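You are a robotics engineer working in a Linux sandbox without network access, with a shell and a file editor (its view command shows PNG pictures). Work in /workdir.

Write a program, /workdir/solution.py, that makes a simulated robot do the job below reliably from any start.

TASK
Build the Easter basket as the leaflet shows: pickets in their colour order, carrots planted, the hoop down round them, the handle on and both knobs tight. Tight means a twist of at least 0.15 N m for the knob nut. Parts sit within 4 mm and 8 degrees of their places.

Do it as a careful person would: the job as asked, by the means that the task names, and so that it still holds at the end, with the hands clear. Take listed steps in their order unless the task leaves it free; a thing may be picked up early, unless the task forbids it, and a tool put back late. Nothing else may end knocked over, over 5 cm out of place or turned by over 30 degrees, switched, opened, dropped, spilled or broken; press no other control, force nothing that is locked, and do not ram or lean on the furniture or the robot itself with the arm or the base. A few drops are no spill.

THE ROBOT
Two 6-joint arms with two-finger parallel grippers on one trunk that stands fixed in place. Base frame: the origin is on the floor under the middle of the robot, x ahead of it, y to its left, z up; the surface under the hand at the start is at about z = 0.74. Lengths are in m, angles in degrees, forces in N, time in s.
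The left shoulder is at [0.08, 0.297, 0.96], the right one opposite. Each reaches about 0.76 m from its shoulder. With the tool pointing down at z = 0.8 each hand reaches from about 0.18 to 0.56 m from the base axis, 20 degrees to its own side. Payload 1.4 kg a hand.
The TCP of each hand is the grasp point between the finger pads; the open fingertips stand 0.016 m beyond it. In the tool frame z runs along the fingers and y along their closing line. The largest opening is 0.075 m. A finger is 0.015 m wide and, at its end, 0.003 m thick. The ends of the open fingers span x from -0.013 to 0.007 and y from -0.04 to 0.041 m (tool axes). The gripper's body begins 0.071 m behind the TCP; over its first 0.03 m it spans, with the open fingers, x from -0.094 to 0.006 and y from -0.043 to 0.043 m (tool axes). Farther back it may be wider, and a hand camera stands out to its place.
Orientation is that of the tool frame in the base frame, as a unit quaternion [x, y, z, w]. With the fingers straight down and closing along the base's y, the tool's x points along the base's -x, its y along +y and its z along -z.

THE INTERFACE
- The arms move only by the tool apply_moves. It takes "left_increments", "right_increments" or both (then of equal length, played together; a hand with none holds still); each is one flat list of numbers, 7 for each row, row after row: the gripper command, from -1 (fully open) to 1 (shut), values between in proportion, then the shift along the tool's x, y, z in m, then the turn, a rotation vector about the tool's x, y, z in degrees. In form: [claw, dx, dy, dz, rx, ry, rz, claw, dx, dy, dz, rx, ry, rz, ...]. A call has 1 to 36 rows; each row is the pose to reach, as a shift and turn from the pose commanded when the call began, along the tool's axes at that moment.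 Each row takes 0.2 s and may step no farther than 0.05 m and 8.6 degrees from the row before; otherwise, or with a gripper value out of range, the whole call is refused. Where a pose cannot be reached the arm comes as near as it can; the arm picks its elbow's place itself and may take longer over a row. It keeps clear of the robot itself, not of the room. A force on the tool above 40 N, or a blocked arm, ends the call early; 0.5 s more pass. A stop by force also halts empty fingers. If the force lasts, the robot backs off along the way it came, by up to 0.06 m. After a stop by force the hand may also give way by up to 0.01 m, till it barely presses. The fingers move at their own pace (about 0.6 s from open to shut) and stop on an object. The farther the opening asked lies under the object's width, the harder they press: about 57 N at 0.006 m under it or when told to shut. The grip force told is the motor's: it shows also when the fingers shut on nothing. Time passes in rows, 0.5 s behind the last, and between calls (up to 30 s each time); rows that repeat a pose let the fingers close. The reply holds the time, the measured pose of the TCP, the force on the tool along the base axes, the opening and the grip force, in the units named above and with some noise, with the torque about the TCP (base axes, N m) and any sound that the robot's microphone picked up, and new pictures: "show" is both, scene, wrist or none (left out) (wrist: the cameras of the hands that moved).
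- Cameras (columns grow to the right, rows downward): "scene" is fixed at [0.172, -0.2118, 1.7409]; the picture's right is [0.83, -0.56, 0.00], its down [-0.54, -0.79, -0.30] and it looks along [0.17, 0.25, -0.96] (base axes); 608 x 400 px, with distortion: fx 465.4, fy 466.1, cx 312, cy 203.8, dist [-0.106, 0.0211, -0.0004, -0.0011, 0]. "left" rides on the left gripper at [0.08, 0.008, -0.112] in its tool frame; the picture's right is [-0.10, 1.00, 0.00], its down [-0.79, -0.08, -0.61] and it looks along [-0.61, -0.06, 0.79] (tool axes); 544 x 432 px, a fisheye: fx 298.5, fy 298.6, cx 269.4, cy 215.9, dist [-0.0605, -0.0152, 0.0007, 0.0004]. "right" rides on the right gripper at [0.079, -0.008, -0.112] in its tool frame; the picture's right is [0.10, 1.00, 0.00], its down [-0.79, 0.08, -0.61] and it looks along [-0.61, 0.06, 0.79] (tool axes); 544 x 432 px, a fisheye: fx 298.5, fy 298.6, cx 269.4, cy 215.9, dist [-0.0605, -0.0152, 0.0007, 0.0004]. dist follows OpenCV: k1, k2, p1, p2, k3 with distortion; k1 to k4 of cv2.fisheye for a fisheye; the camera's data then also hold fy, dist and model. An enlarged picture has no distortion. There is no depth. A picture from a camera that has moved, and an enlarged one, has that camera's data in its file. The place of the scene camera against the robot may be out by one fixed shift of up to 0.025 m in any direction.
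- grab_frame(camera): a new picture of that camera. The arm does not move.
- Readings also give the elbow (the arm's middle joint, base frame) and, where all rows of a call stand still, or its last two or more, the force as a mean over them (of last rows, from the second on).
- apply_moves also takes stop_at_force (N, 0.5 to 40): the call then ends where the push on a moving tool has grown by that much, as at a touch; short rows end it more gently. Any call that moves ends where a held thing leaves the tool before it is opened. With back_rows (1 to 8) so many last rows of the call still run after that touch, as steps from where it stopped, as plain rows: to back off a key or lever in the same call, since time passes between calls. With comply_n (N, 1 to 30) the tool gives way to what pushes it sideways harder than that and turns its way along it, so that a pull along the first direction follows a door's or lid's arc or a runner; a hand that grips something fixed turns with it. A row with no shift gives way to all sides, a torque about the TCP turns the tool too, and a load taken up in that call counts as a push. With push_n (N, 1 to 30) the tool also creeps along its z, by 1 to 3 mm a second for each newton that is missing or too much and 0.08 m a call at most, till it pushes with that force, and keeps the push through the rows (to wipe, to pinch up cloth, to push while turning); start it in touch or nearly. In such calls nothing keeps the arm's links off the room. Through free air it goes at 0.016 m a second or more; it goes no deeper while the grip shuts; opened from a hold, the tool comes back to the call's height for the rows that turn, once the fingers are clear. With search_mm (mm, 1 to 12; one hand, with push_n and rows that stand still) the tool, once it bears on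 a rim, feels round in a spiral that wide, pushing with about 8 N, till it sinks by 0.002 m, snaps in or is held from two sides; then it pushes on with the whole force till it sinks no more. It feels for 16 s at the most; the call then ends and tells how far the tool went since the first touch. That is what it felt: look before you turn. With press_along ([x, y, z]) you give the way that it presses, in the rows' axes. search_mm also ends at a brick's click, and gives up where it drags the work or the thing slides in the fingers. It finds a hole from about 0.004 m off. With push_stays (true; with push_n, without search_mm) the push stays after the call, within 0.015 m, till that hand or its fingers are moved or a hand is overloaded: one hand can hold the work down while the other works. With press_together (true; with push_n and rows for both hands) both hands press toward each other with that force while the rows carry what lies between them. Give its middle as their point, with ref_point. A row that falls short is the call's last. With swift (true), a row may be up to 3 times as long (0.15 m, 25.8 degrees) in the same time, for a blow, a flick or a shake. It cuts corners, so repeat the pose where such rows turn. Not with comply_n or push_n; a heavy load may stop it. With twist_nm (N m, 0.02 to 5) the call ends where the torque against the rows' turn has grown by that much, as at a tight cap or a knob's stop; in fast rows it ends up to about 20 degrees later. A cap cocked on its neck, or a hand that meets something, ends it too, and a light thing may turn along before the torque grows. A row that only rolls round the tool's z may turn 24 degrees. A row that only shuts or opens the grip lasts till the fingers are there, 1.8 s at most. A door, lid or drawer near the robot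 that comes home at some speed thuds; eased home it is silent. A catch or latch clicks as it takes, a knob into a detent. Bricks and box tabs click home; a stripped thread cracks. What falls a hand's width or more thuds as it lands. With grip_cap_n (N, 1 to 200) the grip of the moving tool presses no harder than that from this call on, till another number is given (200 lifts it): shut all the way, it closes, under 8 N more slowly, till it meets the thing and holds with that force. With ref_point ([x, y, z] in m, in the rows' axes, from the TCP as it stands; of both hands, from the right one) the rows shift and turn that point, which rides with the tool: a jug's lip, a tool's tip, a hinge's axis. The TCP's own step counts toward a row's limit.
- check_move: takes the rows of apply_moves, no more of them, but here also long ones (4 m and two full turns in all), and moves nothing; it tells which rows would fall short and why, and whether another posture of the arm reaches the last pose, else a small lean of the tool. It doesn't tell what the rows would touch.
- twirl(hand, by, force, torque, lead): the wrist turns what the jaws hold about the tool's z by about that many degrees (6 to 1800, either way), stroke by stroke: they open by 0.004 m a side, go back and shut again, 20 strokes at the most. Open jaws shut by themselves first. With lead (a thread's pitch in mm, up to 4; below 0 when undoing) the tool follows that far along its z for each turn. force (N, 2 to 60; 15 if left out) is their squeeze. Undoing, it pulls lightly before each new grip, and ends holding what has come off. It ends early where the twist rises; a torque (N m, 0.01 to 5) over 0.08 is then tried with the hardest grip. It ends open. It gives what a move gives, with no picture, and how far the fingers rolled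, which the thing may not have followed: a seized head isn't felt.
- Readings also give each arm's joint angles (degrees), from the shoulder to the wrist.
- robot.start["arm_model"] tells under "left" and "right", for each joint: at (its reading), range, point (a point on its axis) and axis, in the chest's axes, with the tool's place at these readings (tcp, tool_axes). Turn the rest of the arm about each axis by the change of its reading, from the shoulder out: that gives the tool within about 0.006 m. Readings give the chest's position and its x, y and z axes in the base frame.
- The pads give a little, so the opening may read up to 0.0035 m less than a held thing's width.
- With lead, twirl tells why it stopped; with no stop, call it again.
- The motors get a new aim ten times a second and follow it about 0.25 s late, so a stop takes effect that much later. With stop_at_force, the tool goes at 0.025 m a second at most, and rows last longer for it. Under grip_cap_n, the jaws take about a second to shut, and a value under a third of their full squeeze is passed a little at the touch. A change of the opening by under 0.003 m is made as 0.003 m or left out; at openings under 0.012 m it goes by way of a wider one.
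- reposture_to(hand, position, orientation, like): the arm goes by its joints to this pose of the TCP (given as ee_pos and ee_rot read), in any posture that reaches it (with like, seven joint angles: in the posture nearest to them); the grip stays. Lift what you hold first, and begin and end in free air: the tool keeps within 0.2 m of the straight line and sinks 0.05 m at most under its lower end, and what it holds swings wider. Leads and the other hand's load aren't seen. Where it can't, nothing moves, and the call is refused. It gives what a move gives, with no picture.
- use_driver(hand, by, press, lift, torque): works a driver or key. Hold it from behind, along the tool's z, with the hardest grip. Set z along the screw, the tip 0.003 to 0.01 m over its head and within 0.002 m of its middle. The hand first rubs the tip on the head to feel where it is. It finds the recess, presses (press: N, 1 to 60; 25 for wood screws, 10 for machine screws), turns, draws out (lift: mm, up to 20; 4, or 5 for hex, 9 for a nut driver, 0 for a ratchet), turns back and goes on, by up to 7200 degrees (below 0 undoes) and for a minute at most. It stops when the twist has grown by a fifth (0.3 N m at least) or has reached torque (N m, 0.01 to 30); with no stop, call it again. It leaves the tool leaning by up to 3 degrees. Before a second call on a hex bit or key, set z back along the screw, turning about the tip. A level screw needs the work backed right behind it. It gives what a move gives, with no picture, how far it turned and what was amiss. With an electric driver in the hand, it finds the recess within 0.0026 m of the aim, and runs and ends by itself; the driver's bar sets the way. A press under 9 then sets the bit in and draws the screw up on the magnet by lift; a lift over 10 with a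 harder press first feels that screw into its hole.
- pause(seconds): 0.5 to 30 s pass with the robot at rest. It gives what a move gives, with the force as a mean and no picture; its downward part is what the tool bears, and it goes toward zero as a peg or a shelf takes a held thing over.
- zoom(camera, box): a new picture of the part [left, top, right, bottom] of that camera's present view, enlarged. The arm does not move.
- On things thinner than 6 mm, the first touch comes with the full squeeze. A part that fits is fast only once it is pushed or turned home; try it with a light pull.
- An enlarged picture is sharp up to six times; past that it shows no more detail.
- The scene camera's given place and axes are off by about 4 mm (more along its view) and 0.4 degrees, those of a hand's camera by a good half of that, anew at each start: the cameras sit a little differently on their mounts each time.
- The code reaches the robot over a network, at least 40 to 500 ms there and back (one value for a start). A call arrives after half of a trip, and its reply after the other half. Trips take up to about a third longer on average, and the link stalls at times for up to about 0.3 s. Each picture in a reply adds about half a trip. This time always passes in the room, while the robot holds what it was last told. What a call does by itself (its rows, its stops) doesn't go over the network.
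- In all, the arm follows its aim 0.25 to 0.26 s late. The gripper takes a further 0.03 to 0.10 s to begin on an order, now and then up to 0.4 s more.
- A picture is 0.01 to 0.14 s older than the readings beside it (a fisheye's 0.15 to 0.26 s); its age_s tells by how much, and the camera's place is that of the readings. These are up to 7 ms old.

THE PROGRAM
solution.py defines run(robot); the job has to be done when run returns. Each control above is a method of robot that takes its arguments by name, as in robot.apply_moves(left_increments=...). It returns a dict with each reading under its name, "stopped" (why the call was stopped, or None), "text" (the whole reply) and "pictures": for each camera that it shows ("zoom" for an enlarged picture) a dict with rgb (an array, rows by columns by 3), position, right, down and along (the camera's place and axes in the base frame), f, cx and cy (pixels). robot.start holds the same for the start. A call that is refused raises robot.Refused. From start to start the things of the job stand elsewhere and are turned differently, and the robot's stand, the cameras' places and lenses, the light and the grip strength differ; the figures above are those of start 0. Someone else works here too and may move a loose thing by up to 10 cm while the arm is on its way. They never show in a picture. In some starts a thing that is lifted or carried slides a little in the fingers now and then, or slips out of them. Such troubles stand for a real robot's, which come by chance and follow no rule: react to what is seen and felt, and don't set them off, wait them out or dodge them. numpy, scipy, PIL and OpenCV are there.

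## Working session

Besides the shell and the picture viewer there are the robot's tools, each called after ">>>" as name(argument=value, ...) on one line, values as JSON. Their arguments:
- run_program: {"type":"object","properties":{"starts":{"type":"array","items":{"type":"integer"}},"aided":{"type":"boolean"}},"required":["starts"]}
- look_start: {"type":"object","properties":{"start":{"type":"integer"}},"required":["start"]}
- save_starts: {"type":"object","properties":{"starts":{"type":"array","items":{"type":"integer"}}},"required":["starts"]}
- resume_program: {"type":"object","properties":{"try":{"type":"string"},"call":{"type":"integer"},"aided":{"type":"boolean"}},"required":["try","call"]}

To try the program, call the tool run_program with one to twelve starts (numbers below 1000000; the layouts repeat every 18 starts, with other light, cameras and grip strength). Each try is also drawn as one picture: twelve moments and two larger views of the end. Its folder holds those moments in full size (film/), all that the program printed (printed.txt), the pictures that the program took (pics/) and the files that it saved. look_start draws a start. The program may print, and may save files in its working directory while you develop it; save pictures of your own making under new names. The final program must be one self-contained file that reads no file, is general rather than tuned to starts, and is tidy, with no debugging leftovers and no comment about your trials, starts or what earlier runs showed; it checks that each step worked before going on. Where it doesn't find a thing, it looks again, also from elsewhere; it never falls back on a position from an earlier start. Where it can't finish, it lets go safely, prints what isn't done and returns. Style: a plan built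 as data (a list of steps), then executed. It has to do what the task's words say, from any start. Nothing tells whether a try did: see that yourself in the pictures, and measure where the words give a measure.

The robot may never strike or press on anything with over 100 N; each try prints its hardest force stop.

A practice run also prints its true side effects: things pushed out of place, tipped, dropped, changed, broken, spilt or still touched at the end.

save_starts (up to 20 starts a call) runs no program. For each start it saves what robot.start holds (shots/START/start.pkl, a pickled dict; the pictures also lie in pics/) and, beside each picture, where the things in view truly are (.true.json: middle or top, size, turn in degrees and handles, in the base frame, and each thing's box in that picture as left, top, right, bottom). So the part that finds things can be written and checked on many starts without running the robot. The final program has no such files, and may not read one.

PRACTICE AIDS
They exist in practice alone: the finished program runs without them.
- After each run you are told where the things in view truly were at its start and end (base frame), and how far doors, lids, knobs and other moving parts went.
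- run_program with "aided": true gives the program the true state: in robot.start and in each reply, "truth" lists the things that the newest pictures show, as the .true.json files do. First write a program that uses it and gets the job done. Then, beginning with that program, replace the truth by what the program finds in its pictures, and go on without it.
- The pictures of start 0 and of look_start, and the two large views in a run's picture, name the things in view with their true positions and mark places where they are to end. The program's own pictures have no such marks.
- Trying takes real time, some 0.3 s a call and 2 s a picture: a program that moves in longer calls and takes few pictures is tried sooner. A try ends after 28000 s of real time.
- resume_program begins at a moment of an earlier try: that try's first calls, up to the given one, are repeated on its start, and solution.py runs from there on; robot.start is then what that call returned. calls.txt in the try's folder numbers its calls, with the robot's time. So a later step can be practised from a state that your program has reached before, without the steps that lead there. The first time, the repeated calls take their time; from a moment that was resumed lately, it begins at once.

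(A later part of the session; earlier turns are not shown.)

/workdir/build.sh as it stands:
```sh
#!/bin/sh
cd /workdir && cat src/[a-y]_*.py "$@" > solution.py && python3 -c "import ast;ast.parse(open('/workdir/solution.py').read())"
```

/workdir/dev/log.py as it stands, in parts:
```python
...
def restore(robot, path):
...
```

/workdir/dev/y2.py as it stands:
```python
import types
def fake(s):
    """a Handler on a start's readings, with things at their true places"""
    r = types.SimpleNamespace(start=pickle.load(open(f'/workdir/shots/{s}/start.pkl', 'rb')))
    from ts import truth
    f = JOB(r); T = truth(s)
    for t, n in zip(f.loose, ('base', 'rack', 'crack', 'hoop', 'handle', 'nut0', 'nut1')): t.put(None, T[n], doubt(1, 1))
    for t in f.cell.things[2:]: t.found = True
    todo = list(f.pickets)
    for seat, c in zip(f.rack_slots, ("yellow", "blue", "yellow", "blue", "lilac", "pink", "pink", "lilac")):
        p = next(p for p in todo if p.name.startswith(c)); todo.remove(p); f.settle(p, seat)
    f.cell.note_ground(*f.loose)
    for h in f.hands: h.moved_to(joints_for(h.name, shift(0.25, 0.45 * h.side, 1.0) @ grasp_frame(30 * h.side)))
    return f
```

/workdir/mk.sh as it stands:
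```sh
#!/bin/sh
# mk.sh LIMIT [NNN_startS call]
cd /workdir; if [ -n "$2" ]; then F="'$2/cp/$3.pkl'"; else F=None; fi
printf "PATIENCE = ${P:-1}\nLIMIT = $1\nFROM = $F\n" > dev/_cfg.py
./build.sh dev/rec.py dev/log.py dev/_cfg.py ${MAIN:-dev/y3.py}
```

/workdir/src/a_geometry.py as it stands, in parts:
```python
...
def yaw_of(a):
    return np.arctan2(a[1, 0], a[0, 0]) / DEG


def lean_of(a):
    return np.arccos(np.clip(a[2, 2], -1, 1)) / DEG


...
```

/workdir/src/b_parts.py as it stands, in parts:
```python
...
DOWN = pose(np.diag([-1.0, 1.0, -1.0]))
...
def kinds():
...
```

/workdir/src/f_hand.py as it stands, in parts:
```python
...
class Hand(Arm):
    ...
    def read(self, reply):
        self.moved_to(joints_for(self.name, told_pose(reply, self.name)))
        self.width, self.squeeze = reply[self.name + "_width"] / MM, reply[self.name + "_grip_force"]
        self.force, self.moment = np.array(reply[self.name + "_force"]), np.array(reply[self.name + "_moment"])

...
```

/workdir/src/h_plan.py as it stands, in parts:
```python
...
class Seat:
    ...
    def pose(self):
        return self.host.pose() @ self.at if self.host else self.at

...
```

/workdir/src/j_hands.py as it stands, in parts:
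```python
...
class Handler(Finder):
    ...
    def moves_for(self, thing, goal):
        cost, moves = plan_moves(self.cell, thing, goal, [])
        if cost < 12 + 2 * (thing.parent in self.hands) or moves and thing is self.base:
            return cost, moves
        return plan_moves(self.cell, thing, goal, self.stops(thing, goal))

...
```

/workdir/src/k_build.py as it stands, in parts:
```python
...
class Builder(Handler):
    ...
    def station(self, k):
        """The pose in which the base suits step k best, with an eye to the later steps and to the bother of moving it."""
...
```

```bash
cd /workdir && cat src/k_build.py src/z_main.py
```

```text
# ---------------------------------------------------------------- the plan

Step = collections.namedtuple("Step", "title parts seat action finish prepare last_move", defaults=("place", None, None, False))
PATIENCE, BOTHER = 8, 1.5
SUNK, INTO_HOLE = PLATE - HOLE_DEPTH, {"levels": [HOLE_DEPTH]}
OVER_POSTS = {"marks": [(-POST_X, 0, 0), (POST_X, 0, 0)], "over_post": True}
NUT_SEAT = POST_TOP + HANDLE_FOOT

PLAN = [
    Step("far row of pickets", [(f"{c} picket", (x, ROW_Y, SUNK)) for c, x in zip(COLOURS[::-1], SLOT_X)], INTO_HOLE),
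    Step("outer carrots", [("carrot", (x, 0, SUNK)) for x in HOLE_X[::2]], INTO_HOLE, finish="stand_up"),
    Step("middle carrot", [("carrot", (HOLE_X[1], 0, SUNK))], INTO_HOLE, finish="stand_up"),
    Step("near row of pickets", [(f"{c} picket", (x, -ROW_Y, SUNK)) for c, x in zip(COLOURS, SLOT_X)], INTO_HOLE),
    Step("hoop", [("hoop", (0, 0, SHOULDER))], {"levels": [STUD_TOP - SHOULDER, POST_TOP - SHOULDER], "release": 27.0, **OVER_POSTS},
         prepare="straighten_pickets"),
    Step("handle", [("handle", (0, 0, POST_TOP))], {"levels": [STUD_TOP - POST_TOP], **OVER_POSTS},
         prepare="straighten_carrots", last_move=True),
    Step("knobs", [("knob nut", (x, 0, NUT_SEAT)) for x in (-POST_X, POST_X)],
         {"levels": [STUD_TOP - NUT_SEAT], "release": 6.0, "over_post": True, "spin": 75}, "screw_on", "tighten"),
]


class Builder(Handler):
    """Works through the plan."""

    def __init__(self, robot, plan):
        super().__init__(robot)
        self.plan, self.fitted, self.tables, self.ready_for, self.troubles = plan, {}, {}, None, 0
        self.seats = [[Seat(self.base, at_mm(*at), kind=self.cell.kinds[kind], **step.seat) for kind, at in step.parts]
                      for step in plan]
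        self.goals = sum(self.seats, [])

    def spare(self, goal):
        return [t for t in self.cell.things if t.kind is goal.kind and t not in self.fitted.values()]

    def handicaps(self, goal):
        """The better grasps for a goal, and how narrow each is there once the rest of that step is done."""
        if goal not in self.tables:
            k = next(k for k, goals in enumerate(self.seats) if goal in goals)
            others = [carry(other.at, other.kind.shape.skin) for other in sum(self.seats[:k + 1], []) if other is not goal]
            cloud, place = np.vstack([self.base.shape.skin, *others]), at_mm(z=goal.release) @ goal.at
            grasps = [g for g in goal.kind.grasps if g.cost < 1.6 and not g.rough][::2 if goal.spin else 1]
            variants = goal.kind.variants[::3 if goal.spin else 1]
            table = np.array([[narrowness(Body.clearance, cloud, place, goal, g, v) for v in variants] for g in grasps])
            table = table if goal.kind.round else np.minimum(table, 2)
            usable = np.isfinite(table).any(0)
            self.tables[goal] = grasps, variants[usable], table[:, usable]
        return self.tables[goal]

    def awkwardness(self, poses, goals):
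        """How ill the base at each of these poses would suit the worst of these goals."""
        worst = np.zeros(len(poses))
        for goal in goals:
            if goal not in self.fitted:
                grasps, variants, table = self.handicaps(goal)
                now = [Seat(None, t.pose()) for t in self.spare(goal)]
                then = [Seat(None, at @ goal.at, goal.levels, goal.release, spin=2 * goal.spin) for at in poses]
                costs = []
                for hand in self.hands:
                    taking = reach_costs(hand, now, grasps, goal.kind.variants).min((0, 2))
                    taking = np.minimum(taking, 5 if self.spare(goal)[0] in self.loose else 9) - [g.cost for g in grasps]
                    costs.append((taking + (reach_costs(hand, then, grasps, variants) + table).min(2)).min(1))
                worst = np.maximum(worst, np.min(costs, 0))
        return worst

    def rehearse(self, at, steps):
        """By how much the rest of these steps would be harder than easy, were the base at that pose."""
        trial = copy.deepcopy(self, {id(x): x for x in (self.cell.robot, self.tables, *self.cell.kinds.values())})
        trial.base.put(None, at, SEATED)
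        excess = 0.0
        for k in steps:
            while trial.todo(k):
                cost, goal, thing = trial.next_part(trial.todo(k))
                trial.settle(thing, goal)
                trial.fitted[goal], excess = thing, excess + np.clip(cost - 3, 0, 30)
        return excess

    def station(self, k):
        """The pose in which the base suits step k best, with an eye to the later steps and to the bother of moving it."""
        base, steps = self.base, range(k, len(self.plan) if self.plan[k].last_move else k + 1)

        def rough_costs(poses):
            costs = np.minimum(self.awkwardness(poses, sum(self.seats[k:steps.stop], [])), 20)
            order = np.argsort(costs)[:250]
            later = [np.minimum(self.awkwardness(poses[order], goals), 7) for goals in self.seats[steps.stop:]]
            return order, costs[order] + 0.6 * sum(later)

        stays = base.pose() @ base.kind.variants[:1 if self.cell.riders(base) else 2]
        options = [(cost + self.rehearse(stays[i], steps), stays[i]) for i, cost in zip(*rough_costs(stays)) if not base.parent]
        poses, room = resting_places(table_room(self.cell, [base]), base.kind, np.eye(4), 3, range(0, 360, 15))
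        poses, room, tried = poses[room > 8 * MM], room[room > 8 * MM], []
        order, costs = rough_costs(poses) if len(poses) else ([], 0)
        for cost, i in sorted(zip(costs + 4 * np.exp(-room[order] / (12 * MM)) + BOTHER, order)):
            best = min((option[0] for option in options), default=np.inf)
            if cost < best and len(tried) < 10 and all(abs(gap(at, poses[i]) * (1, 1, 0, 0, 0, 0.1)).max() > 0.02 for at in tried):
                cost += plan_moves(self.cell, base, Seat(None, poses[i]), [])[0]
                if cost < best:
                    tried.append(poses[i])
                    options.append((cost + self.rehearse(poses[i], steps), poses[i]))
        if not options:
            raise Trouble("no room for the base")
        return min(options, key=lambda option: option[0])[1]

    def set_up(self, k):
        """Put the base where it suits step k."""
        seat = Seat(None, self.station(k))
        if np.abs(seat.miss(self.base)).max() > 0.1:
            self.bring(self.base, seat, self.place)
            if self.fitted:
                self.inspect()
        if self.base.pose()[:3, 0] @ seat.at[:3, 0] < 0:
            self.base.turn_round()
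        self.ready_for = k

    def todo(self, k):
        return [goal for goal in self.seats[k] if goal not in self.fitted]

    def next_part(self, goals):
        """The cost, the goal and the part: what is begun first, else the farthest goal, so that no neighbour hides it."""
        pairs = [(goal, thing) for goal in goals for thing in self.spare(goal)]
        pairs = ([(goal, thing) for goal, thing in pairs if thing.parent in self.hands and not self.occupant(goal)]
                 or [(goal, thing) for goal, thing in pairs if thing.seat is goal]
                 or [(goal, thing) for goal, thing in pairs if thing.seat in self.goals] or pairs)
        last = max((goal for goal, _ in pairs), key=lambda g: np.linalg.norm(g.pose()[:3, 3] - SHOULDER_AT["left"]))
        return min(((self.moves_for(thing, goal)[0], goal, thing) for goal, thing in pairs if goal is last), key=lambda part: part[0])

    def take_stock(self):
        """After trouble: notice what has left the fingers, and find whatever has got away."""
        for hand in self.hands:
            thing = hand.held()
            if thing and not hand.holds(hand.grasp):
                thing.found = False
                thing.put(None, thing.pose(), np.zeros((6, 6)))
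                self.let_go(hand, hand.grasp)
            elif thing and not thing.found:
                self.feel_for(hand, thing)
        for thing in self.loose + self.pickets + self.carrots:
            if not thing.found:
                self.locate(thing)
        self.fitted = {goal: thing for goal, thing in self.fitted.items() if goal.has(thing)}

    def clear_away(self, goals=()):
        """Put aside the parts that are in a hand or astray in the basket, unless these goals can use them."""
        held = [hand.held() for hand in self.hands if hand.held() not in (None, self.base)]
        strays = [t for t in self.cell.things if t.seat in self.goals and t not in self.fitted.values()
                  and (t.kind is not t.seat.kind or t.seat.over_post and not t.seat.spin)]
        for thing in held + strays:
            if not any(goal.kind is thing.kind and self.occupant(goal) in (None, thing) for goal in goals):
                self.bring(thing, self.spare_place(thing), self.place)

    def straighten_pickets(self):
        """A picket that leans outward in its slot would catch the hoop."""
        for picket in self.pickets:
            picket.loosen(SWAY)
        self.inspect()
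        for picket in self.pickets * 2:
            if self.overhang(picket) > 2.5:
                self.clear_away()
                self.straighten(picket)

    def straighten_carrots(self):
        """Under the handle they will be out of reach."""
        for _ in range(2):
            if not any(hand.held() for hand in self.hands) and sum(self.stand_up(c, c.seat) for c in self.carrots):
                self.inspect()

    def advance(self, k):
        """Fit one more part of step k."""
        step = self.plan[k]
        self.clear_away(self.todo(k))
        mending = all(map(self.occupant, self.todo(k))) and self.troubles < 3 and not self.base.parent
        if self.ready_for != k and not mending and not any(hand.held() not in (None, self.base) for hand in self.hands):
            self.set_up(k)
        if step.prepare:
            getattr(self, step.prepare)()
        cost, goal, thing = self.next_part(self.todo(k))
        if cost == np.inf and thing.parent in self.hands:
            self.bring(thing, self.spare_place(thing), self.place)
            raise Trouble(f"the {thing.name} cannot be brought with the base as it stands")
        if not (goal.has(thing) or step.finish and thing.seat is goal):
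            self.bring(thing, goal, getattr(self, step.action))
        if step.finish:
            getattr(self, step.finish)(thing, goal)
        if not goal.has(thing):
            raise Trouble(f"the {thing.name} does not sit right")
        self.fitted[goal] = thing

    def inspect(self):
        """Look the basket over from both sides, and doubt each part that no view confirms."""
        verdicts = {thing: [] for thing in self.fitted.values()}
        for carrot in set(self.carrots) & set(verdicts):
            carrot.loosen(carrot.unrest() * np.repeat((0, 1), 3))
        for other in self.hands:
            hand = self.call_witness(other, carry(self.base.pose(), [(0, 0, 0.19)]))
            if hand:
                self.look(hand, self.base)
                view = self.cell.view(hand.name, self.base.corners())
                for thing, seen in verdicts.items():
                    seen.append(self.cell.measure(view, thing))
        for goal, thing in self.fitted.items():
            if False in verdicts[thing] and True not in verdicts[thing] or not goal.has(thing):
                raise Lost(thing)

    def undone(self):
        return [k for k in range(len(self.plan)) if self.todo(k)]

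    def work(self):
        """Do the steps in their order, each checked before the next, trying again after trouble."""
        checked, record = 0, 0
        while self.troubles < PATIENCE and checked < len(self.plan):
            try:
                if not self.cell.backdrop.found:
                    self.survey()
                self.take_stock()
                k = min(self.undone(), default=len(self.plan))
                unchecked, checked = checked < k, min(checked, k)
                if unchecked:
                    self.inspect()
                    checked = k
                else:
                    self.advance(k)
                if len(self.fitted) > record:
                    self.troubles, record = 0, len(self.fitted)
            except Trouble as trouble:
                self.troubles, self.ready_for = self.troubles + 1, None
                print(f"Trying again: {trouble}.")

    def stand_back(self):
        """Put down what is held, and take the hands away."""
        for hand in self.hands:
            thing = hand.held()
            with contextlib.suppress(Trouble):
                if thing:
                    self.bring(thing, self.spare_place(thing), self.place)
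            with contextlib.suppress(Trouble):
                if hand.held():
                    hand.glide(shift(z=TABLE - thing.corners()[:, 2].min()) @ hand.pose(), stop_at_force=8)
            with contextlib.suppress(Trouble):
                if hand.held():
                    thing.put(None, thing.pose(), SEATED)
                    self.let_go(hand, hand.grasp)
                hand.park()


def run(robot):
    builder = Builder(robot, PLAN)
    try:
        builder.work()
    except Exception as error:
        print(f"Stopped by {error!r}.")
    builder.stand_back()
    undone = [PLAN[k].title for k in builder.undone()]
    print(f"Not done: {', '.join(undone)}." if undone else "The basket is built.")
```

```bash
cd /workdir && cat src/j_hands.py
```

```text
PRESS = 10.0
SWAY = doubt(0, (3, 0, 0))
TIGHT_TWIST, JOINT_DRAG, TWIST_PER_DEGREE = 0.15, 0.1, 0.01
TIGHT_READING = 1.5 * TIGHT_TWIST + JOINT_DRAG


class Handler(Finder):
    """Takes things and puts them into their seats."""

    def approach(self, hand, thing, grasp, variant, upright=False):
        """Bring the open fingers round a thing, looking on the way; they lean as it does, or else as its seat does."""
        def tool(back):
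            return (thing.upright(grasp.at[2, 3]) if upright else thing.pose()) @ variant @ grasp.at @ at_mm(z=-back)

        self.partner(hand).park()
        hand.travel(tool(grasp.approach), grasp.open)
        self.look(hand, thing.parent, thing)
        if np.linalg.norm(gap(tool(0), hand.pose())[:2]) > 3 * MM:
            hand.glide(tool(grasp.approach), free=True)
            self.look(hand, thing.parent, thing)
        hand.glide(tool(18), 4 * MM, free=True)
        self.look_closely(hand, thing.parent, thing)
        hand.glide(tool(0), 4 * MM)

    def look_closely(self, hand, host, thing):
        self.look(hand, host, thing, marks=thing.corners() if thing.shape.size < SMALL else None)

    def pinch(self, hand, thing, grasp, variant):
        """Shut the fingers on a thing; returns the grasp that this has led to."""
        self.look_closely(hand, thing.parent, thing)
        tool = thing.pose() @ variant @ grasp.at
        if np.linalg.norm(gap(tool, hand.pose())[:3] * (1, 1, 0.6)) > 1.2 * MM:
            hand.glide(tool, 2 * MM)
        hand.grip(grasp.shut)
        for outcome in filter(None, (grasp, grasp.rolled)):
            if hand.holds(outcome):
                return outcome
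        raise Trouble(f"the fingers missed the {thing.name}")

    def take(self, hand, thing, grasp, variant):
        try:
            self.approach(hand, thing, grasp, variant)
            outcome = self.pinch(hand, thing, grasp, variant)
        except Trouble:
            grasp.cost += 0.7 * thing.found
            self.withdraw(hand, grasp)
            raise
        self.hold(hand, thing, outcome, variant)

    def hold(self, hand, thing, grasp, variant):
        """The fingers have closed and centred the thing between them; lift it clear."""
        depth, host = thing.depth(), thing.parent
        off = gap(variant @ grasp.at, inverse(thing.pose()) @ hand.pose()) * (1, 0, 1, 0, 1, 0) * (not grasp.rough)
        at = inverse(nudged(grasp.at if thing.kind.round else variant @ grasp.at, off))
        thing.put(hand, at, doubt_at(at, (1, 0.2, 1 + grasp.rough), grasp.wobble))
        hand.grasp, hand.failures = grasp, 0
        if host:
            self.jostle(host)
        clear, extra = at_mm(z=depth + 14) @ hand.pose(), 0.0
        for _ in range(3):
            hand.glide(shift(z=extra) @ clear, 3 * MM)
            missing = clear[2, 3] - hand.pose()[2, 3]
            if missing < 7 * MM:
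                break
            extra += missing
        self.look_closely(hand, host, thing)

    def feel_for(self, hand, thing):
        """A thing is still in the fingers, but not as it was: measure it there anew."""
        self.rise(hand)
        view, before = self.wide_view(hand), thing.at
        for wider in (4, 16):
            thing.put(hand, before, thing.unrest() * wider + doubt(1, 2))
            if self.cell.measure(view, thing):
                break
        else:
            thing.put(hand, before, thing.unrest())
        thing.found = True

    @staticmethod
    def jostle(thing, millimetres=0.7):
        """A touch may have shifted what the thing stands on."""
        while thing.parent:
            thing = thing.parent
        thing.loosen(doubt_at(pose(thing.at[:3, :3]), (millimetres, millimetres, 0), (0, 0, 0.6 * millimetres)))

    def let_go(self, hand, grasp):
        """Open, and draw the fingers back the way they came."""
        hand.ease()
        hand.grip(grasp.open)
        hand.glide(hand.raised(hand.pose() @ at_mm(z=-grasp.approach), 0), 5 * MM)

    def withdraw(self, hand, grasp):
        """Let go, if the fingers are round anything at all."""
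        if hand.room(hand.body(), hand.pose(), self.cell.cloud(hand)) < 12 * MM or hand.opening < grasp.open:
            self.let_go(hand, grasp)

    def lower(self, hand, thing, seat, variant):
        """Bring a held thing over its seat and down past every edge on the way."""
        def tool(height, aim=(0, 0, 0)):
            return at_mm(z=height) @ seat.pose() @ at_mm(*aim[:2]) @ about("z", aim[2]) @ variant @ inverse(thing.at)

        def marks(level):
            around = block((-25, 25), (-25, 25), (-12 - 70 * seat.over_post, 25))
            return carry(at_mm(z=level) @ seat.pose(), (seat.marks[:, None] + around).reshape(-1, 3) * MM)

        def watch(level):
            for onlooker in filter(None, (witness, hand)):
                self.look(onlooker, seat.host, thing, marks=marks(level))

        hand.travel(tool(seat.hover))
        self.look(hand, seat.host, thing)
        witness = seat.host and self.call_witness(hand, carry(at_mm(z=seat.levels[-1]) @ seat.pose(), seat.marks * MM),
                                                  carry(tool(0), hand_shape(round(hand.width)).skin))
        for level in seat.levels:
            blocked, drift = [], np.zeros(3)
            while len(blocked) < 21:
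                aim, anew = seat.next_aim(blocked), len(blocked) % 3 == 0 or len(blocked) == 1
                hand.glide(tool(level + (13 if anew else 8), aim - drift), 3 * MM)
                if anew:
                    watch(level)
                hand.glide(tool(level - 8, aim - drift), 4 * MM)
                self.jostle(seat.host)
                if seat.spin:
                    watch(level)
                miss = seat.miss(thing)
                if miss.height < max(level - 3.5, seat.release + 1.5):
                    break
                blocked.append(np.array([miss.x, miss.y, miss.turn]))
                drift += np.clip(blocked[-1] - aim, -1, 1) * (0.4, 0.4, 0.4 * (len(seat.marks) > 1))
                thing.loosen(thing.unrest() / 100)
            else:
                hand.glide(tool(seat.hover), 3 * MM)
                raise Trouble(f"the {thing.name} does not go down")
        for push in (3, 4, 6):
            if not seat.spin:
                hand.glide(tool(seat.release - push * (seat.release == 0)), 2 * MM)
            if seat.miss(thing).height < seat.release + seat.leeway:
                return
            thing.loosen(thing.unrest() / 10)
            watch(seat.release)
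        hand.glide(tool(seat.hover), 3 * MM)
        raise Trouble(f"the {thing.name} stops short of its seat")

    def place(self, hand, thing, seat, variant):
        self.lower(hand, thing, seat, variant)
        if seat.host:
            self.settle(thing, seat, variant)
        else:
            miss = seat.at @ variant @ inverse(thing.pose())
            at = spun(seat.at @ variant, seat.at[:3, 3], yaw_of(miss))
            at[:2, 3] = thing.pose()[:2, 3]
            thing.put(None, at, doubt_at(pose(at[:3, :3]), (5, 5, 0.2), (0.05, 0.05, 3)))
        self.let_go(hand, hand.grasp)
        self.look(hand, seat.host, thing)
        if seat.host and not seat.has(thing):
            raise Lost(thing)

    def screw_on(self, hand, nut, seat, variant):
        """Set a nut on its stud and give it a first turn."""
        self.lower(hand, nut, seat, variant)
        self.settle(nut, seat, at_mm(z=seat.release))
        try:
            self.partner(hand).park()
            self.stroke(hand, nut, seat.spin)
        finally:
            self.let_go(hand, hand.grasp)

    def stroke(self, hand, nut, degrees):
        """Turn a gripped nut, pressing down so that the basket stays put. Returns the turn made and the twist felt."""
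        start, done, twist = hand.pose(), 0.0, 0.0
        axis = carry(start, carry(inverse(start), nut.middle()) * (1, 0, 1))
        while done < degrees and twist < TIGHT_READING:
            free = (nut.seat.miss(nut).height - 1.5) / PITCH * 360
            step = min(degrees - done, max(free, np.clip((TIGHT_READING + 0.03 - twist) / TWIST_PER_DEGREE, 5, 24)))
            angles = np.r_[np.linspace(done, done + step, int(step / 7) + 2)[1:], [done + step] * 2]
            hand.sweep([spun(start, axis, a) for a in angles], press=PRESS)
            done, twist = done + step, hand.moment[2]
            nut.at = nut.at @ at_mm(z=-step / 360 * PITCH)
        nut.loosen(doubt((0, 0, 0.15), 0))
        self.jostle(nut, 2.5)
        return done, twist

    def tighten(self, nut, seat):
        """Screw a nut down stroke by stroke, till it resists with the twist that is asked for."""
        ways = [(*plan_touch(self.cell, nut, nut.kind.grasps, spin), spin) for spin in (165, 135, 105, 75, 45)]
        _, hand, grasp, variant, spin = min(ways, key=lambda way: way[0] + 700 / way[-1])
        if not hand:
            raise Trouble("no way to turn the knob nut")
        try:
            self.approach(hand, nut, grasp, variant)
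            for _ in range(int(9 * 360 / spin)):
                self.pinch(hand, nut, grasp, variant)
                done, twist = self.stroke(hand, nut, spin)
                if twist >= TIGHT_READING:
                    return
                hand.ease()
                hand.grip(grasp.open)
                self.look_closely(hand, seat.host, nut)
                hand.sweep([nut.pose() @ about("z", -a) @ variant @ grasp.at for a in np.r_[np.arange(done - 15, 0, -15), 0, 0]], swift=True)
            raise Trouble("the knob nut does not get tight")
        finally:
            self.withdraw(hand, grasp)

    def overhang(self, picket):
        """How far (mm) the tip of a planted picket may lie outward of upright."""
        place, spread = self.cell.belief.expect(self.base, picket)
        tip = at_mm(z=PICKET_LENGTH)
        sideways = seen_from(tip)[1]
        return (abs((place @ tip)[1, 3]) + 2 * np.sqrt(sideways @ spread @ sideways)) / MM - ROW_Y

    def straighten(self, thing):
        """Set a planted thing upright: a carrot by its top, a picket by a push with the outer one of the open fingers."""
        seat, soft = thing.seat, thing in self.carrots
        _, hand, grasp, variant = plan_touch(self.cell, thing, CARROT_TOP_GRASPS if soft else [g for g in thing.kind.grasps if not g.rough])
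        if hand:
            inward = at_mm(y=-np.sign(seat.at[1, 3]) * ((grasp.open - grasp.width) / 2 + 0.5))
            try:
                self.approach(hand, thing, grasp, variant, upright=True)
                if soft:
                    hand.grip(grasp.shut)
                hand.glide(seat.pose() @ inward @ variant @ grasp.at, 1.5 * MM)
            finally:
                self.withdraw(hand, grasp)
            self.settle(thing, seat)
            thing.loosen(SWAY)
            self.look_closely(hand, seat.host, thing)

    def stand_up(self, carrot, seat):
        """Straighten a carrot that has tipped in its hole; returns whether it had."""
        tipped = seat.miss(carrot).lean > 3.5 or not seat.has(carrot)
        if tipped:
            self.straighten(carrot)
        return tipped

    def stops(self, thing, goal):
        """Where the thing might be put down on its way, to be taken anew."""
        seats = [seat for seat in self.free_seats(thing) if seat is not goal and seat is not thing.seat]
        room, rng = table_room(self.cell, [thing]), np.random.default_rng(0)
        for rest in thing.kind.rests[thing in self.pickets + self.carrots:]:
            poses, left = resting_places(room, thing.kind, rest, 5, range(0, 360, 30))
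            seats += [Seat(None, at) for at in rng.permutation(poses[left > 18 * MM])[:60]]
        return seats

    def spare_place(self, thing):
        """Where a thing can be put aside: in its rack, or else nearby on the table."""
        seats = [seat for seat in self.stops(thing, None) if seat not in self.goals]
        for seat in sorted(seats, key=lambda seat: np.linalg.norm(seat.pose()[:3, 3] - thing.middle()) - bool(seat.host)):
            if plan_moves(self.cell, thing, seat, [])[1]:
                return seat
        raise Trouble(f"no room for the {thing.name}")

    def moves_for(self, thing, goal):
        cost, moves = plan_moves(self.cell, thing, goal, [])
        if cost < 12 + 2 * (thing.parent in self.hands) or moves and thing is self.base:
            return cost, moves
        return plan_moves(self.cell, thing, goal, self.stops(thing, goal))

    def bring(self, thing, goal, finish):
        """Take the thing and carry it to its goal, by way of stops if need be; `finish` puts it there."""
        for _ in range(8):
            moves = self.moves_for(thing, goal)[1]
            if not moves:
                raise Trouble(f"no way to bring the {thing.name}")
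            seat, hand, grasp, variant = moves[thing.parent in self.hands]
            if thing.parent is not hand:
                self.take(hand, thing, grasp, variant)
            elif seat is goal:
                hand.failures += 1
                return finish(hand, thing, seat, variant)
            else:
                seat.failures += 1
                self.place(hand, thing, seat, variant)
                seat.failures -= 1
        raise Trouble(f"the {thing.name} does not get to its place")
```

```bash
cd /workdir && cat src/b_parts.py src/h_plan.py
```

```text
# ---------------------------------------------------------------- the kit (mm)

PLATE, HOLE_DEPTH = 18.0, 12.0
POST_X, SHOULDER, POST_TOP, STUD_TOP = 78.0, 64.0, 135.0, 152.0
ROW_Y, SLOT_X, HOLE_X = 43.0, (-46.5, -15.5, 15.5, 46.5), (-40.0, 0.0, 40.0)
PICKET_LENGTH, HANDLE_FOOT, PITCH = 91.0, 8.0, 1.0
COLOURS = ("pink", "yellow", "blue", "lilac")
DOWN = pose(np.diag([-1.0, 1.0, -1.0]))


def at_mm(x=0.0, y=0.0, z=0.0):
    return shift(x * MM, y * MM, z * MM)


RACK_SLOTS = [at_mm(x, y, 6) @ about("z", 90) for x in (-66, -22, 22, 66) for y in (-26, 26)]
RACK_HOLES = [at_mm(x, 0, 6) for x in (-56, 0, 56)]


def base_shape():
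    plate = Solid("wood", block((-92, 92), (-54, 54), (0, PLATE)))
    solids = [plate]
    for x in (-POST_X, POST_X):
        solids += [Solid("wood", lathe(((8.5, PLATE), (8.5, SHOULDER)), x)),
                   Solid("wood", lathe(((5.15, SHOULDER), (5.15, POST_TOP - 0.4)), x)),
                   Solid("brass", lathe(((2.9, POST_TOP), (2.9, STUD_TOP - 1.5), (1.8, STUD_TOP)), x))]
    holes = [(plate, rectangle(x, y, PLATE, 25.8, 5.7)) for x in SLOT_X for y in (-ROW_Y, ROW_Y)]
    return Shape(solids, holes + [(plate, ring(6, PLATE, x, n=16)) for x in HOLE_X])


def picket_shape(colour):
    outline = ((-12.5, 0), (12.5, 0), (12.5, 77.3), (0, PICKET_LENGTH), (-12.5, 77.3))
    return Shape([Solid(colour, extruded(outline, -2.5, 2.5))], spacing=1.5 * MM, glossy=True)


def hoop_shape():
    ends = [Solid("white", block((s * 64.2, s * 92), (-47, 47), (0, 14))) for s in (-1, 1)]
    rails = [Solid("white", block((-92, 92), (s * 47, s * 51.5), (0, 14))) for s in (-1, 1)]
    return Shape(ends + rails, [(end, ring(5.9, 14, s * POST_X)) for end, s in zip(ends, (-1, 1))])


def handle_shape():
    ends = [Solid("white", block((s * 64, s * 92), (-9, 9), (0, HANDLE_FOOT))) for s in (-1, 1)]
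    xs = np.linspace(-64, 64, 17)
    zs = 26 * np.cos(xs / 64 * np.pi / 2) ** 2
    arch = [Solid("white", extruded(((a, c), (b, d), (a, c + HANDLE_FOOT), (b, d + HANDLE_FOOT)), -9, 9))
            for a, b, c, d in zip(xs, xs[1:], zs, zs[1:])]
    return Shape(ends + arch, [(end, ring(3.65, HANDLE_FOOT, s * POST_X)) for end, s in zip(ends, (-1, 1))])


def nut_shape():
    profile = ((9.3, 0), (13.5, 4.6), (13.5, 15.7), (9.75, 21), (4, 23))
    return Shape([Solid("green", lathe(profile, n=32))], spacing=1.5 * MM)


@functools.lru_cache(maxsize=None)
def carrot_shape(opening=None):
    """The felt carrot; fingers at that opening (mm) flatten it along its y."""
    flat = (1, np.clip((opening + 1.7) / 24, 0.4, 1) if opening else 1, 1)
    root = Solid("carrot", lathe(((4.85, 12), (7.35, 26), (9.2, 38), (11.5, 63), (11.5, 74.3), (8.6, 80.5))) * flat)
    peg = Solid("carrot", lathe(((4.85, 0), (4.85, 12))) * flat)
    leaves = Solid("green", lathe(((4.2, 80.5), (10.5, 95), (10.5, 103)), n=10) * flat)
    shape = Shape([root, peg, leaves], [(root, ring(4.7, 80.5) * flat)], spacing=2 * MM, give=(0.7 if opening else 0.25) * MM)
    shape.exposed &= shape.paint == "carrot"
    return shape


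def rack_shape(length, width):
    return Shape([Solid("rack", block((-length / 2, length / 2), (-width / 2, width / 2), (0, 18.7)))])


def trunk_shape():
    """What the hands must keep out of near the robot itself, in the base frame."""
    shoulders = [lathe(((70, 885), (70, 1070)), 60, y, n=12) for y in (-300, 300)]
    solids = [block((120, 171), (-480, 480), (782, 876)), lathe(((60, 885), (60, 1200)), n=8), *shoulders]
    return Shape([Solid("trunk", corners) for corners in solids], spacing=1.0, grain=11 * MM)


def backdrop_shape():
    """The room that the leaning leaflet may take up behind the kit."""
    return Shape([Solid("leaflet", extruded(((0, 0), (150, 260), (152, 259), (2, 0)), -450, 450))], spacing=1.0, grain=14 * MM)


@functools.lru_cache(maxsize=None)
def hand_shape(opening):
    """The fingers at an opening in mm, the gripper's body, the wrist and the camera, in tool axes."""
    knee, waist, root = ((-21, -4, 0, 5), (6, -10.5, 0, 7.5)), (-48, -28, 2.7, 14), (-48, -60, 4, 24)
    pieces = (((-3, 16, 0, 2.8), (6, 16, 0, 2.8), *knee),
              (*knee, waist, root, (6, -50, 3, 24), (6, -60, 4, 24)),
              (waist, root, (-72, -42, 3, 20), (-96, -47, 4, 24), (-96, -60, 4, 24)))
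    corners = [np.array([(x, side * (opening / 2 + y), z) for x, z, *ys in piece for y in ys])
               for side in (-1, 1) for piece in pieces]
    wide = max(opening / 2 + 24, 37)
    corners += [block((-96, 6), (-wide, wide), (-71, -60)), block((-94, 6), (-43, 43), (-101, -71)),
                lathe(((38, -205), (38, -101)), -44, n=8), block((-10, 70), (-12, 12), (-140, -112)),
                block((68, 104), (-24, 24), (-140, -114))]
    shape = Shape([Solid("finger", c) for c in corners], spacing=2.5 * MM, grain=9 * MM)
    shape.exposed &= (shape.point[:, 2] > -36 * MM) & (shape.point[:, 0] > -45 * MM)
    return shape


def grasp_frame(yaw=0.0, tilt=0.0, roll=0.0):
    """Fingers down, the camera looking toward `yaw`, the tips then swung aside by `roll` and forward by `tilt`."""
    return about("z", yaw) @ about("x", roll) @ about("y", -tilt) @ DOWN


class Grasp:
    """A way to hold a thing: the fingertips reach `past` mm beyond `point`, where it is `width` mm thick.

    In a rough grasp the thing sits less surely. A squeeze across its corners may roll it into the grasp `rolled`.
    """

    def __init__(self, point, frame, past, width, cost=0.0, squash=0.0, spare=14.0, approach=35.0, rough=False, rolled=None):
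        self.at = at_mm(*point) @ frame @ at_mm(z=past - 16)
        self.width, self.cost, self.rough, self.rolled = width - squash, cost, rough, rolled
        self.wobble = (4, 3, 2) if rough else (1.7 if squash else 0.3, 1.5, 0.4)
        self.open, self.shut, self.approach = width + spare, self.width - 3 if squash else 0, approach
        self.holding = self.width - 3.5, width + 3 + 4 * rough


class Kind:
    """A sort of thing: its shape, the turns that leave it the same, how it comes to lie and how it is held."""

    def __init__(self, name, shape, turns, rests=(), grasps=()):
        self.name, self.shape, self.grasps = name, shape, list(grasps)
        self.paint = shape.solids[0].paint
        self.variants = np.array([about("z", a) for a in np.arange(turns) * 360 / turns])
        self.round = turns > 2
        self.rests = [self.grounded(rest) for rest in (np.eye(4), *rests)]
        for grasp in self.grasps:
            x, y, z = carry(inverse(grasp.at), shape.skin).T / MM
            grasp.approach = max(grasp.approach, 30 - z[(abs(x + 3) < 12) & (abs(y) < 20)].min())

    def grounded(self, rest):
        """Turned like that, with its middle over the origin and its lowest point at height 0."""
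        x, y, _ = carry(rest, self.shape.middle)
        return shift(-x, -y, -carry(rest, self.shape.corners)[:, 2].min()) @ rest


CARROT_TOP_GRASPS = [Grasp((0, 0, z), grasp_frame(0, t), 4, 22.5, abs(t - 10) / 40 + (z - 72) / 6, squash=6, spare=8, approach=50)
                     for z in (72, 77) for t in range(-30, 60, 10)]


def handle_grasps():
    """From above, a little from the side, by the flat faces, and so far from the side that it rolls onto those."""
    grasps = [Grasp((0, 0, 30), grasp_frame(0, t, roll), 8, 18, t / 20 + abs(roll) / 8, rough=roll != 0)
              for roll in (-20, 0, 20) for t in range(0, 50, 10 if roll else 5)]
    for side, t in itertools.product((-1, 1), range(-15, 50, 15)):
        flat = Grasp((0, 0, 30), grasp_frame(0, t, 90 * side), 13, 8, 3 + abs(t) / 30, rough=True)
        grasps += [flat] + [Grasp((0, 0, 30), grasp_frame(0, t, roll * side), 13, 19, 5, spare=11, rough=True, rolled=flat)
                            for roll in (40, 50, 60)]
    return grasps


def kinds():
    tilts = range(0, 50, 5)
    by_faces = [Grasp((0, 0, 77), grasp_frame(0, t), 10, 5, abs(t - 8) / 25) for t in range(-15, 50, 5)]
    by_edges = [Grasp((0, 0, 60), grasp_frame(90, t), 8, 25, abs(t - 10) / 30, rough=True) for t in tilts]
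    by_edges += [Grasp((0, 0, 60), grasp_frame(90, t), past, 25, 2, rough=True) for t, past in ((-90, 1.5), (-55, -2), (-45, -3.5), (65, 0.5), (90, 1.5))]
    made = [Kind(colour + " picket", picket_shape(colour), 2, [about("x", 90)], by_faces + by_edges) for colour in COLOURS]
    made += [
        Kind("carrot", carrot_shape(), 24, [about("x", 83)],
             [Grasp((0, 0, 68), grasp_frame(0, t), 6, 22.5, abs(t - 10) / 40, squash=9, spare=9.5) for t in range(-50, 75, 10)]),
        Kind("hoop", hoop_shape(), 2, [],
             [Grasp((0, 49.25, 7), grasp_frame(yaw, t), 4 - t / 12, 4.5, t / 20) for yaw in (0, 180) for t in tilts]),
        Kind("handle", handle_shape(), 2, [about("x", 90)], handle_grasps()),
        Kind("knob nut", nut_shape(), 24, [about("x", 90), about("x", 180)],
             [Grasp((0, 0, 10), grasp_frame(0, t), 6.5 - t / 15, 27, abs(t - 5) / 20) for t in range(-45, 60, 5)]),
        Kind("base", base_shape(), 2, [],
             [Grasp((x, 0, 118), grasp_frame(side + askew, t), 10, 10.4, t / 30 + abs(askew) / 60, rough=abs(askew) > 30)
              for x in (-POST_X, POST_X) for side in (90, 270) for askew in range(-90, 90, 15) for t in range(0, 60, 10)]),
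        Kind("picket rack", rack_shape(170, 100), 2),
        Kind("carrot rack", rack_shape(160, 48), 2),
        Kind("trunk", trunk_shape(), 1),
        Kind("backdrop", backdrop_shape(), 1)]
    return {kind.name: kind for kind in made}


# ---------------------------------------------------------------- choosing hands, grasps and stops on the way

Miss = collections.namedtuple("Miss", "x y height lean turn")


class Seat:
    """A pose in a host (None: the room) to which a thing is lowered.

    `levels` are the heights above it (mm) at which the thing passes an edge, `release` the one at which it is let go,
    `marks` the points of the thing that must meet their holes or posts, `over_post` whether they meet posts,
    and `spin` the degrees by which the thing is then turned clockwise.
    """

    def __init__(self, host, at, levels=(), release=0.0, marks=((0, 0, 0),), over_post=False, spin=0, kind=None):
        self.host, self.at, self.levels, self.release = host, at, levels, release
        self.marks, self.over_post, self.spin, self.kind = np.array(marks, float), over_post, spin, kind
        self.hover, self.leeway = max(levels, default=0) + 16, 3.3 if host and not release else 6.5
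        self.failures = 0

    def pose(self):
        return self.host.pose() @ self.at if self.host else self.at

    def miss(self, thing):
        """How far the thing is off, in mm and degrees."""
        off = inverse(self.pose()) @ thing.pose()
        turned = wrapped(yaw_of(off), 360 / len(thing.kind.variants)) * (not thing.kind.round)
        return Miss(*off[:3, 3] / MM, lean_of(off), turned)

    def has(self, thing):
        miss, off = self.miss(thing), np.linalg.norm(thing.middle() - carry(self.pose(), thing.shape.middle))
        return thing.seat is self and np.linalg.norm(miss[:3]) < 3.5 and off < 4 * MM and np.hypot(miss.lean, miss.turn) < 7.5

    def next_aim(self, blocked):
        """The offset (x, y, turn) at which the thing will likeliest go in, given those at which it did not."""
        def near(a, b):
            d = (a[:, None] - b)[..., None]
            x, y, _ = self.marks.T * DEG
            return np.hypot(d[..., 0, :] - d[..., 2, :] * y, d[..., 1, :] + d[..., 2, :] * x).max(-1) < 0.6

        if not blocked:
            return np.zeros(3)
        offsets = np.random.default_rng(0).normal(size=(900, 3)) * (1, 1, 0.4 * (len(self.marks) > 1))
        offsets *= 0.6 + 0.04 * len(blocked)
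        return offsets[np.argmax(near(offsets, offsets) @ 0.25 ** near(offsets, np.array(blocked)).sum(1))]


HAND_CORNERS = np.array([(x, y * s, z, 1000) for s in (-1, 1) for x, y, z in (
    (6, 16, 16), (-3, 16, 16), (-21, 18, -4), (-96, 43, -47), (6, 43, -60), (104, 24, -114), (-82, 27, -205))]).T * MM


def reach_costs(hand, seats, grasps, variants, margin=2.5):
    """How ill each grasp suits the arm at each seat, in each of the thing's equal turns; infinite if not at all."""
    poses = np.array([at_mm(z=seat.release) @ seat.pose() for seat in seats])
    tools = poses[:, None, None] @ (variants @ np.array([g.at for g in grasps])[:, None])
    above = np.array([at_mm(z=seat.hover - seat.release) for seat in seats])[:, None, None] @ tools
    behind = tools @ np.array([at_mm(z=-g.approach) for g in grasps])[:, None]
    slack = np.min([hand.slack(t) for t in (tools, above, behind)], 0)
    cost = np.array([g.cost for g in grasps])[:, None] + (2.5, 6) @ np.exp(-np.maximum(slack, 0)[..., None, :] / ((6,), (2.5,)))
    cost = np.where((slack > margin) & ((tools[..., 2, :] @ HAND_CORNERS).min(-1) > TABLE - 0.5 * MM), cost, np.inf)
    for k, seat in enumerate(seats):
        if seat.spin:
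            cost[k] = np.max([np.roll(cost[k], n, -1) for n in range(seat.spin * len(variants) // 360 + 1)], 0)
    return cost


def narrowness(room_of, cloud, place, seat, grasp, variant):
    """How ill the nearness of the cloud suits a hand that comes to a thing at a place, turns it there and goes."""
    tool = place @ variant @ grasp.at
    room = room_of(open_hand(round(grasp.width)), tool, cloud, 10 * MM, floor=-1)
    for near in (tool, tool @ at_mm(z=-grasp.approach / 2), tool @ at_mm(z=-grasp.approach),
                 *(at_mm(z=h) @ tool for h in np.arange(seat.hover - seat.release, 0, -20)),
                 *(place @ about("z", -a) @ variant @ grasp.at for a in range(seat.spin, 0, -15))):
        room = min(room, room_of(open_hand(round(grasp.open)), near, cloud, 10 * MM, floor=-1))
        if room < 1.5 * MM:
            return np.inf
    return 5 * (1 - room / (10 * MM)) ** 2


def crowding(cell, hand, thing, seat, grasp, variant, cloud):
    """How ill a grasp suits the surroundings of a seat: how near it comes to them, and how much they hide."""
    place = at_mm(z=seat.release) @ seat.pose()
    riders = [carry(place @ inverse(thing.pose()) @ t.pose(), t.shape.skin) for t in cell.riders(thing)]
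    cost = narrowness(hand.room, np.vstack([cloud, *riders]), place, seat, grasp, variant)
    if cost == np.inf:
        return cost
    camera = at_mm(z=8) @ place @ variant @ grasp.at @ cell.mounts[hand.name]
    screens = [screen for screen in cell.screens(camera, thing) if not screen[2]]
    outline = Outline(cell.lenses[hand.name], thing.shape, inverse(camera) @ at_mm(z=8) @ place, screens, 1)
    return cost + 6 * max(0.85 - outline.count / max(outline.whole, 1), 0)


@functools.lru_cache(maxsize=None)
def open_hand(opening):
    return Body([(hand_shape(opening), np.eye(4))])


def plan_moves(cell, thing, goal, stops):
    """The cheapest way to get a thing to its goal: its cost, and (seat, hand, grasp, variant) for each take and put."""
    hands, laden = list(cell.hands.values()), bool(cell.riders(thing))
    grasps = [grasp for grasp in thing.kind.grasps if not (laden and grasp.rough)]
    variants = thing.kind.variants[:1 if laden else None]
    seats = [Seat(None, thing.pose(), [thing.depth()]), goal, *stops]
    costs = np.stack([reach_costs(hand, seats, grasps, variants) for hand in hands], 1)
    costs[1:] = costs[1:, :, [grasps.index(grasp.rolled or grasp) for grasp in grasps]]
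    if thing.parent in hands:
        grasps.append(copy.copy(thing.parent.grasp))
        grasps[-1].at, grasps[-1].cost, grasps[-1].rolled = inverse(thing.at), 0.0, None
        held = [reach_costs(hand, seats, grasps[-1:], variants, 0 if hand is thing.parent else np.inf) for hand in hands]
        costs = np.concatenate([costs, np.stack(held, 1)], 2)
        costs[0] = np.inf
        costs[0, hands.index(thing.parent), -1, 0] = 0
        costs[1, :, -1] += 5 * thing.parent.failures
    costs[1] += np.array([3.0 * bool(g.rough and goal.host) for g in grasps])[:, None]
    costs[2:] += np.array([2.0 * bool(seat.kind) + 5 * seat.failures for seat in stops]).reshape(-1, 1, 1, 1)
    checked, cloud = costs == 0, cell.scenery(thing)
    for distrust in np.linspace(0.2, 20, 2500):
        hoped = costs + distrust * ~checked
        best = hoped.min(-1).reshape(len(seats), -1)
        to_go = np.where(np.arange(len(seats)) == 1, 0, np.inf)
        for _ in range(4):
            holding = (best + to_go[:, None]).min(0)
            to_go[2:] = (best[2:] + holding).min(1) + 7
        total, here, moves = (best[0] + holding).min(), 0, []
        if not np.isfinite(total):
            break
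        while here != 1 and len(moves) < 10:
            way = (best[here] + holding).argmin()
            there = (best[:, way] + to_go).argmin()
            moves += [(s, *divmod(way, len(grasps))) for s in (here, there)]
            here = there
        moves = [(*move, hoped[move].argmin()) for move in moves]
        if all(checked[move] for move in moves):
            return total, [(seats[s], hands[h], grasps[g], variants[v]) for s, h, g, v in moves]
        for s, h, g, v in {move for move in moves if not checked[move]}:
            costs[s, h, g, v] += crowding(cell, hands[h], thing, seats[s], s and grasps[g].rolled or grasps[g], variants[v], cloud)
            checked[s, h, g, v] = True
    return np.inf, []


def plan_touch(cell, thing, grasps, spin=0):
    """The best way to work on a thing that stays in its seat: the cost, the hand, the grasp and the variant."""
    hands, variants, cloud = list(cell.hands.values()), thing.kind.variants, cell.scenery(thing)
    seat, best = Seat(thing.seat.host, thing.seat.at, spin=spin), (np.inf, None, None, None)
    costs = np.array([reach_costs(hand, [seat], grasps, variants)[0] for hand in hands])
    for h, g, v in zip(*np.unravel_index(np.argsort(costs, None), costs.shape)):
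        if costs[h, g, v] < best[0]:
            cost = costs[h, g, v] + crowding(cell, hands[h], thing, seat, grasps[g], variants[v], cloud)
            if cost < best[0] and not spin:
                cost += narrowness(hands[h].room, cloud, thing.upright(grasps[g].at[2, 3]), seat, grasps[g], variants[v])
            best = min(best, (cost, hands[h], grasps[g], variants[v]), key=lambda way: way[0])
    return best


def table_room(cell, without=(), taken=()):
    """For each cell of AREA, how far it is from the things, from outlines that are taken, and from unknown table."""
    def filled(points):
        image = np.zeros(AREA.shape[:2], np.uint8)
        return cv2.fillConvexPoly(image, cv2.convexHull(np.stack(cell_of(points)[::-1], -1).astype(np.int32)), 1)

    free = cv2.dilate(filled(cell.ground), np.ones((9, 9), np.uint8))
    standing = [t for t in cell.things if t.found and t.kind.paint not in ("trunk", "leaflet") and t.parent is None]
    for points in [t.corners() for t in standing if t not in without] + list(taken):
        free[filled(points) > 0] = 0
    return cv2.distanceTransform(free, cv2.DIST_L2, 5) * GRID


def resting_places(room, kind, rest, stride, turns):
    """Poses all over the table in which a thing could rest, and the room that each leaves round it."""
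    footprint = np.unique(np.rint(carry(rest, kind.shape.skin)[:, :2] / (2 * GRID)), axis=0) * 2 * GRID
    spots = AREA[::stride, ::stride][room[::stride, ::stride] > 0]
    poses = [lying(x, y, yaw) @ rest for yaw in turns for x, y in spots]
    left = [room[cell_of(spots[:, None] + footprint @ about("z", yaw)[:2, :2].T)].min(1) for yaw in turns]
    return np.array(poses), np.concatenate(left)
```

```bash
cd /workdir && cat dev/q8.py; echo ------; cat dev/t6.py; echo -----; cat dev/y3.py; echo ----; cat dev/q2.py
```

```text
exec(open('/workdir/dev/q2.py').read().split('def why')[0])
def gd(g):
    return np.round(Rotation.from_matrix(g.at[:3,:3]@DOWN[:3,:3].T).as_euler('XYZ',degrees=True))
for f in ('049_start1012/cp/379','049_start1018/cp/409'):
    job=restore(R,'/workdir/runs/%s.pkl'%f)
    for c in job.carrots:
        t=time.time(); r=plan_touch(job.cell,c,CARROT_TOP_GRASPS); P(f,np.round(c.seat.miss(c).lean,1),r[0],r[1] and (r[1].name,gd(r[2]),r[2].at[2,3],yaw_of(r[3])),time.time()-t)
import glob
P(sorted(int(x.split('/')[-1][:-4]) for x in glob.glob('/workdir/runs/049_start1021/cp/*')))
------
from dv import *
exec(open('dev/y2.py').read()); JOB=lambda r:Builder(r,PLAN)
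for s in map(int,sys.argv[1:]):
    f=fake(s); t=time.time(); out=[]
    for k,(step,goals) in enumerate(zip(PLAN,f.seats)):
        st=Seat(None,f.station(k)) if k<6 else Seat(None,f.base.at)
        if np.abs(st.miss(f.base)).max()>0.1:
            c,m=f.moves_for(f.base,st); out.append('[B %s%.1f %.2f %.2f %.0f]'%(m[0][1].name[0],c,*st.at[:2,3],yaw_of(st.at)))
        f.base.at=st.at
        while todo:=f.todo(k):
            c,g,th=f.next_part(todo); c,m=f.moves_for(th,g)
            out.append(''.join(x[1].name[0].upper() if x[2].rough else x[1].name[0] for x in m[::2])+'%.0f'%c); f.settle(th,g); f.fitted[g]=th
        out.append('|')
    print(s,' '.join(out),'%.0fs'%(time.time()-t),flush=True)
-----
def run(robot):
    if FROM: job = restore(robot, '/workdir/runs/' + FROM)
    else: job = Builder(Rec(robot), PLAN)
    drive(job, lambda: (job.work(), job.stand_back()))
----
import sys, os; os.makedirs('/tmp/q', exist_ok=True); os.chdir('/tmp/q')
exec(open('/workdir/solution.py').read()); P=builtins.print
class R: start = {}; Refused = Exception
def why(job, th, seat, tag):
    G=th.kind.grasps; V=th.kind.variants
    for h in job.hands:
        c=reach_costs(h,[seat],G,V)[0]; cl=job.cell.cloud(h,th); out=[]
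        for g in range(len(G)):
            vs=[v for v in range(len(V)) if np.isfinite(c[g,v])]
            if vs:
                cs=[c[g,v]+crowding(job.cell,h,th,seat,G[g],V[v],cl) for v in vs]
                out.append('%d%s:%.1f'%(g,'*'*G[g].rough,min(cs)))
        P('  ',tag,h.name,' '.join(out))
for f in sys.argv[1:]:
    job = restore(R, '/workdir/runs/' + f); b = job.base
    k=min(job.undone()); todo=[g for g in job.seats[k] if g not in job.fitted]
    g,th=job.next_part(todo)
    P(f,'base',b.pose()[:2,3],'%.0f'%yaw_of(b.pose()),th.name,th.pose()[:3,3],'in',th.parent and th.parent.name,'goal',g.pose()[:3,3], [(t.name,t.pose()[:2,3].round(2).tolist(),round(yaw_of(t.pose()))) for t in job.loose[1:3]])
    if th.parent in job.hands:
        h=th.parent; gr=copy.copy(h.grasp); gr.at=inverse(th.at); P('  held', (gap(h.grasp.at, gr.at)/U6).round(1), 'slack now', h.slack(h.pose()))
        P('  ', reach_costs(h,[g],[gr],th.kind.variants,0)[0,0].round(1), [round(crowding(job.cell,h,th,g,gr,v,job.cell.cloud(h,th)),1) for v in th.kind.variants])
    else:
        for t in job.spare(g): why(job,t,Seat(None,t.pose(),[t.depth()]),'from %s'%t.pose()[:2,3])
    why(job,th,g,'to')
```

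```bash
cd /workdir && ./mk.sh 99 && cat > dev/q9.py <<'EOF'
exec(open('/workdir/dev/q2.py').read().split('def why')[0])
def gd(g):
    return np.round(Rotation.from_matrix(g.at[:3,:3]@DOWN[:3,:3].T).as_euler('XYZ',degrees=True)).astype(int).tolist()
for f in sys.argv[1:]:
    job=restore(R,'/workdir/runs/%s.pkl'%f); job.tables={}
    kinds_=kinds()
    h=[t for t in job.cell.things if t.name=='handle'][0]
    h.kind.grasps=kinds_['handle'].grasps
    P(f,'handle',h.pose()[:3,3].round(3),round(lean_of(h.pose())),round(yaw_of(h.pose())),'base',job.base.pose()[:2,3].round(3),round(yaw_of(job.base.pose())))
    t=time.time(); st=job.station(5); P('  station',st[:2,3].round(3),round(yaw_of(st)),round(time.time()-t))
    for at in (job.base.at,st):
        job.base.at=at
        c,m=job.moves_for(h,job.seats[5][0])
        P('  ',round(c,1),[(x[0].pose()[:2,3].round(2).tolist(),x[1].name,gd(x[2]),bool(x[2].rolled)) for x in m])
EOF
ls runs/049_start1021/cp | tr '\n' ' '; python3 dev/q9.py 049_start1021/cp/327 049_start1021/cp/413 049_start1021/cp/458
```

```text
107.pkl 136.pkl 159.pkl 184.pkl 19.pkl 239.pkl 259.pkl 284.pkl 303.pkl 327.pkl 413.pkl 451.pkl 458.pkl 64.pkl 85.pkl 049_start1021/cp/327 handle [ 0.179 -0.051  0.74 ] 0 -83 base [0.46 0.14] -105
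  station [0.46 0.14] -105 18
   inf []
   inf []
049_start1021/cp/413 handle [ 0.181 -0.051  0.74 ] 0 -83 base [0.462 0.14 ] -105
  station [ 0.324 -0.016] -60 18
   inf []
   inf []
049_start1021/cp/458 handle [ 0.2   -0.052  0.749] 90 -91 base [0.305 0.051] 134
  station [0.305 0.051] 134 7
   inf []
   inf []
```

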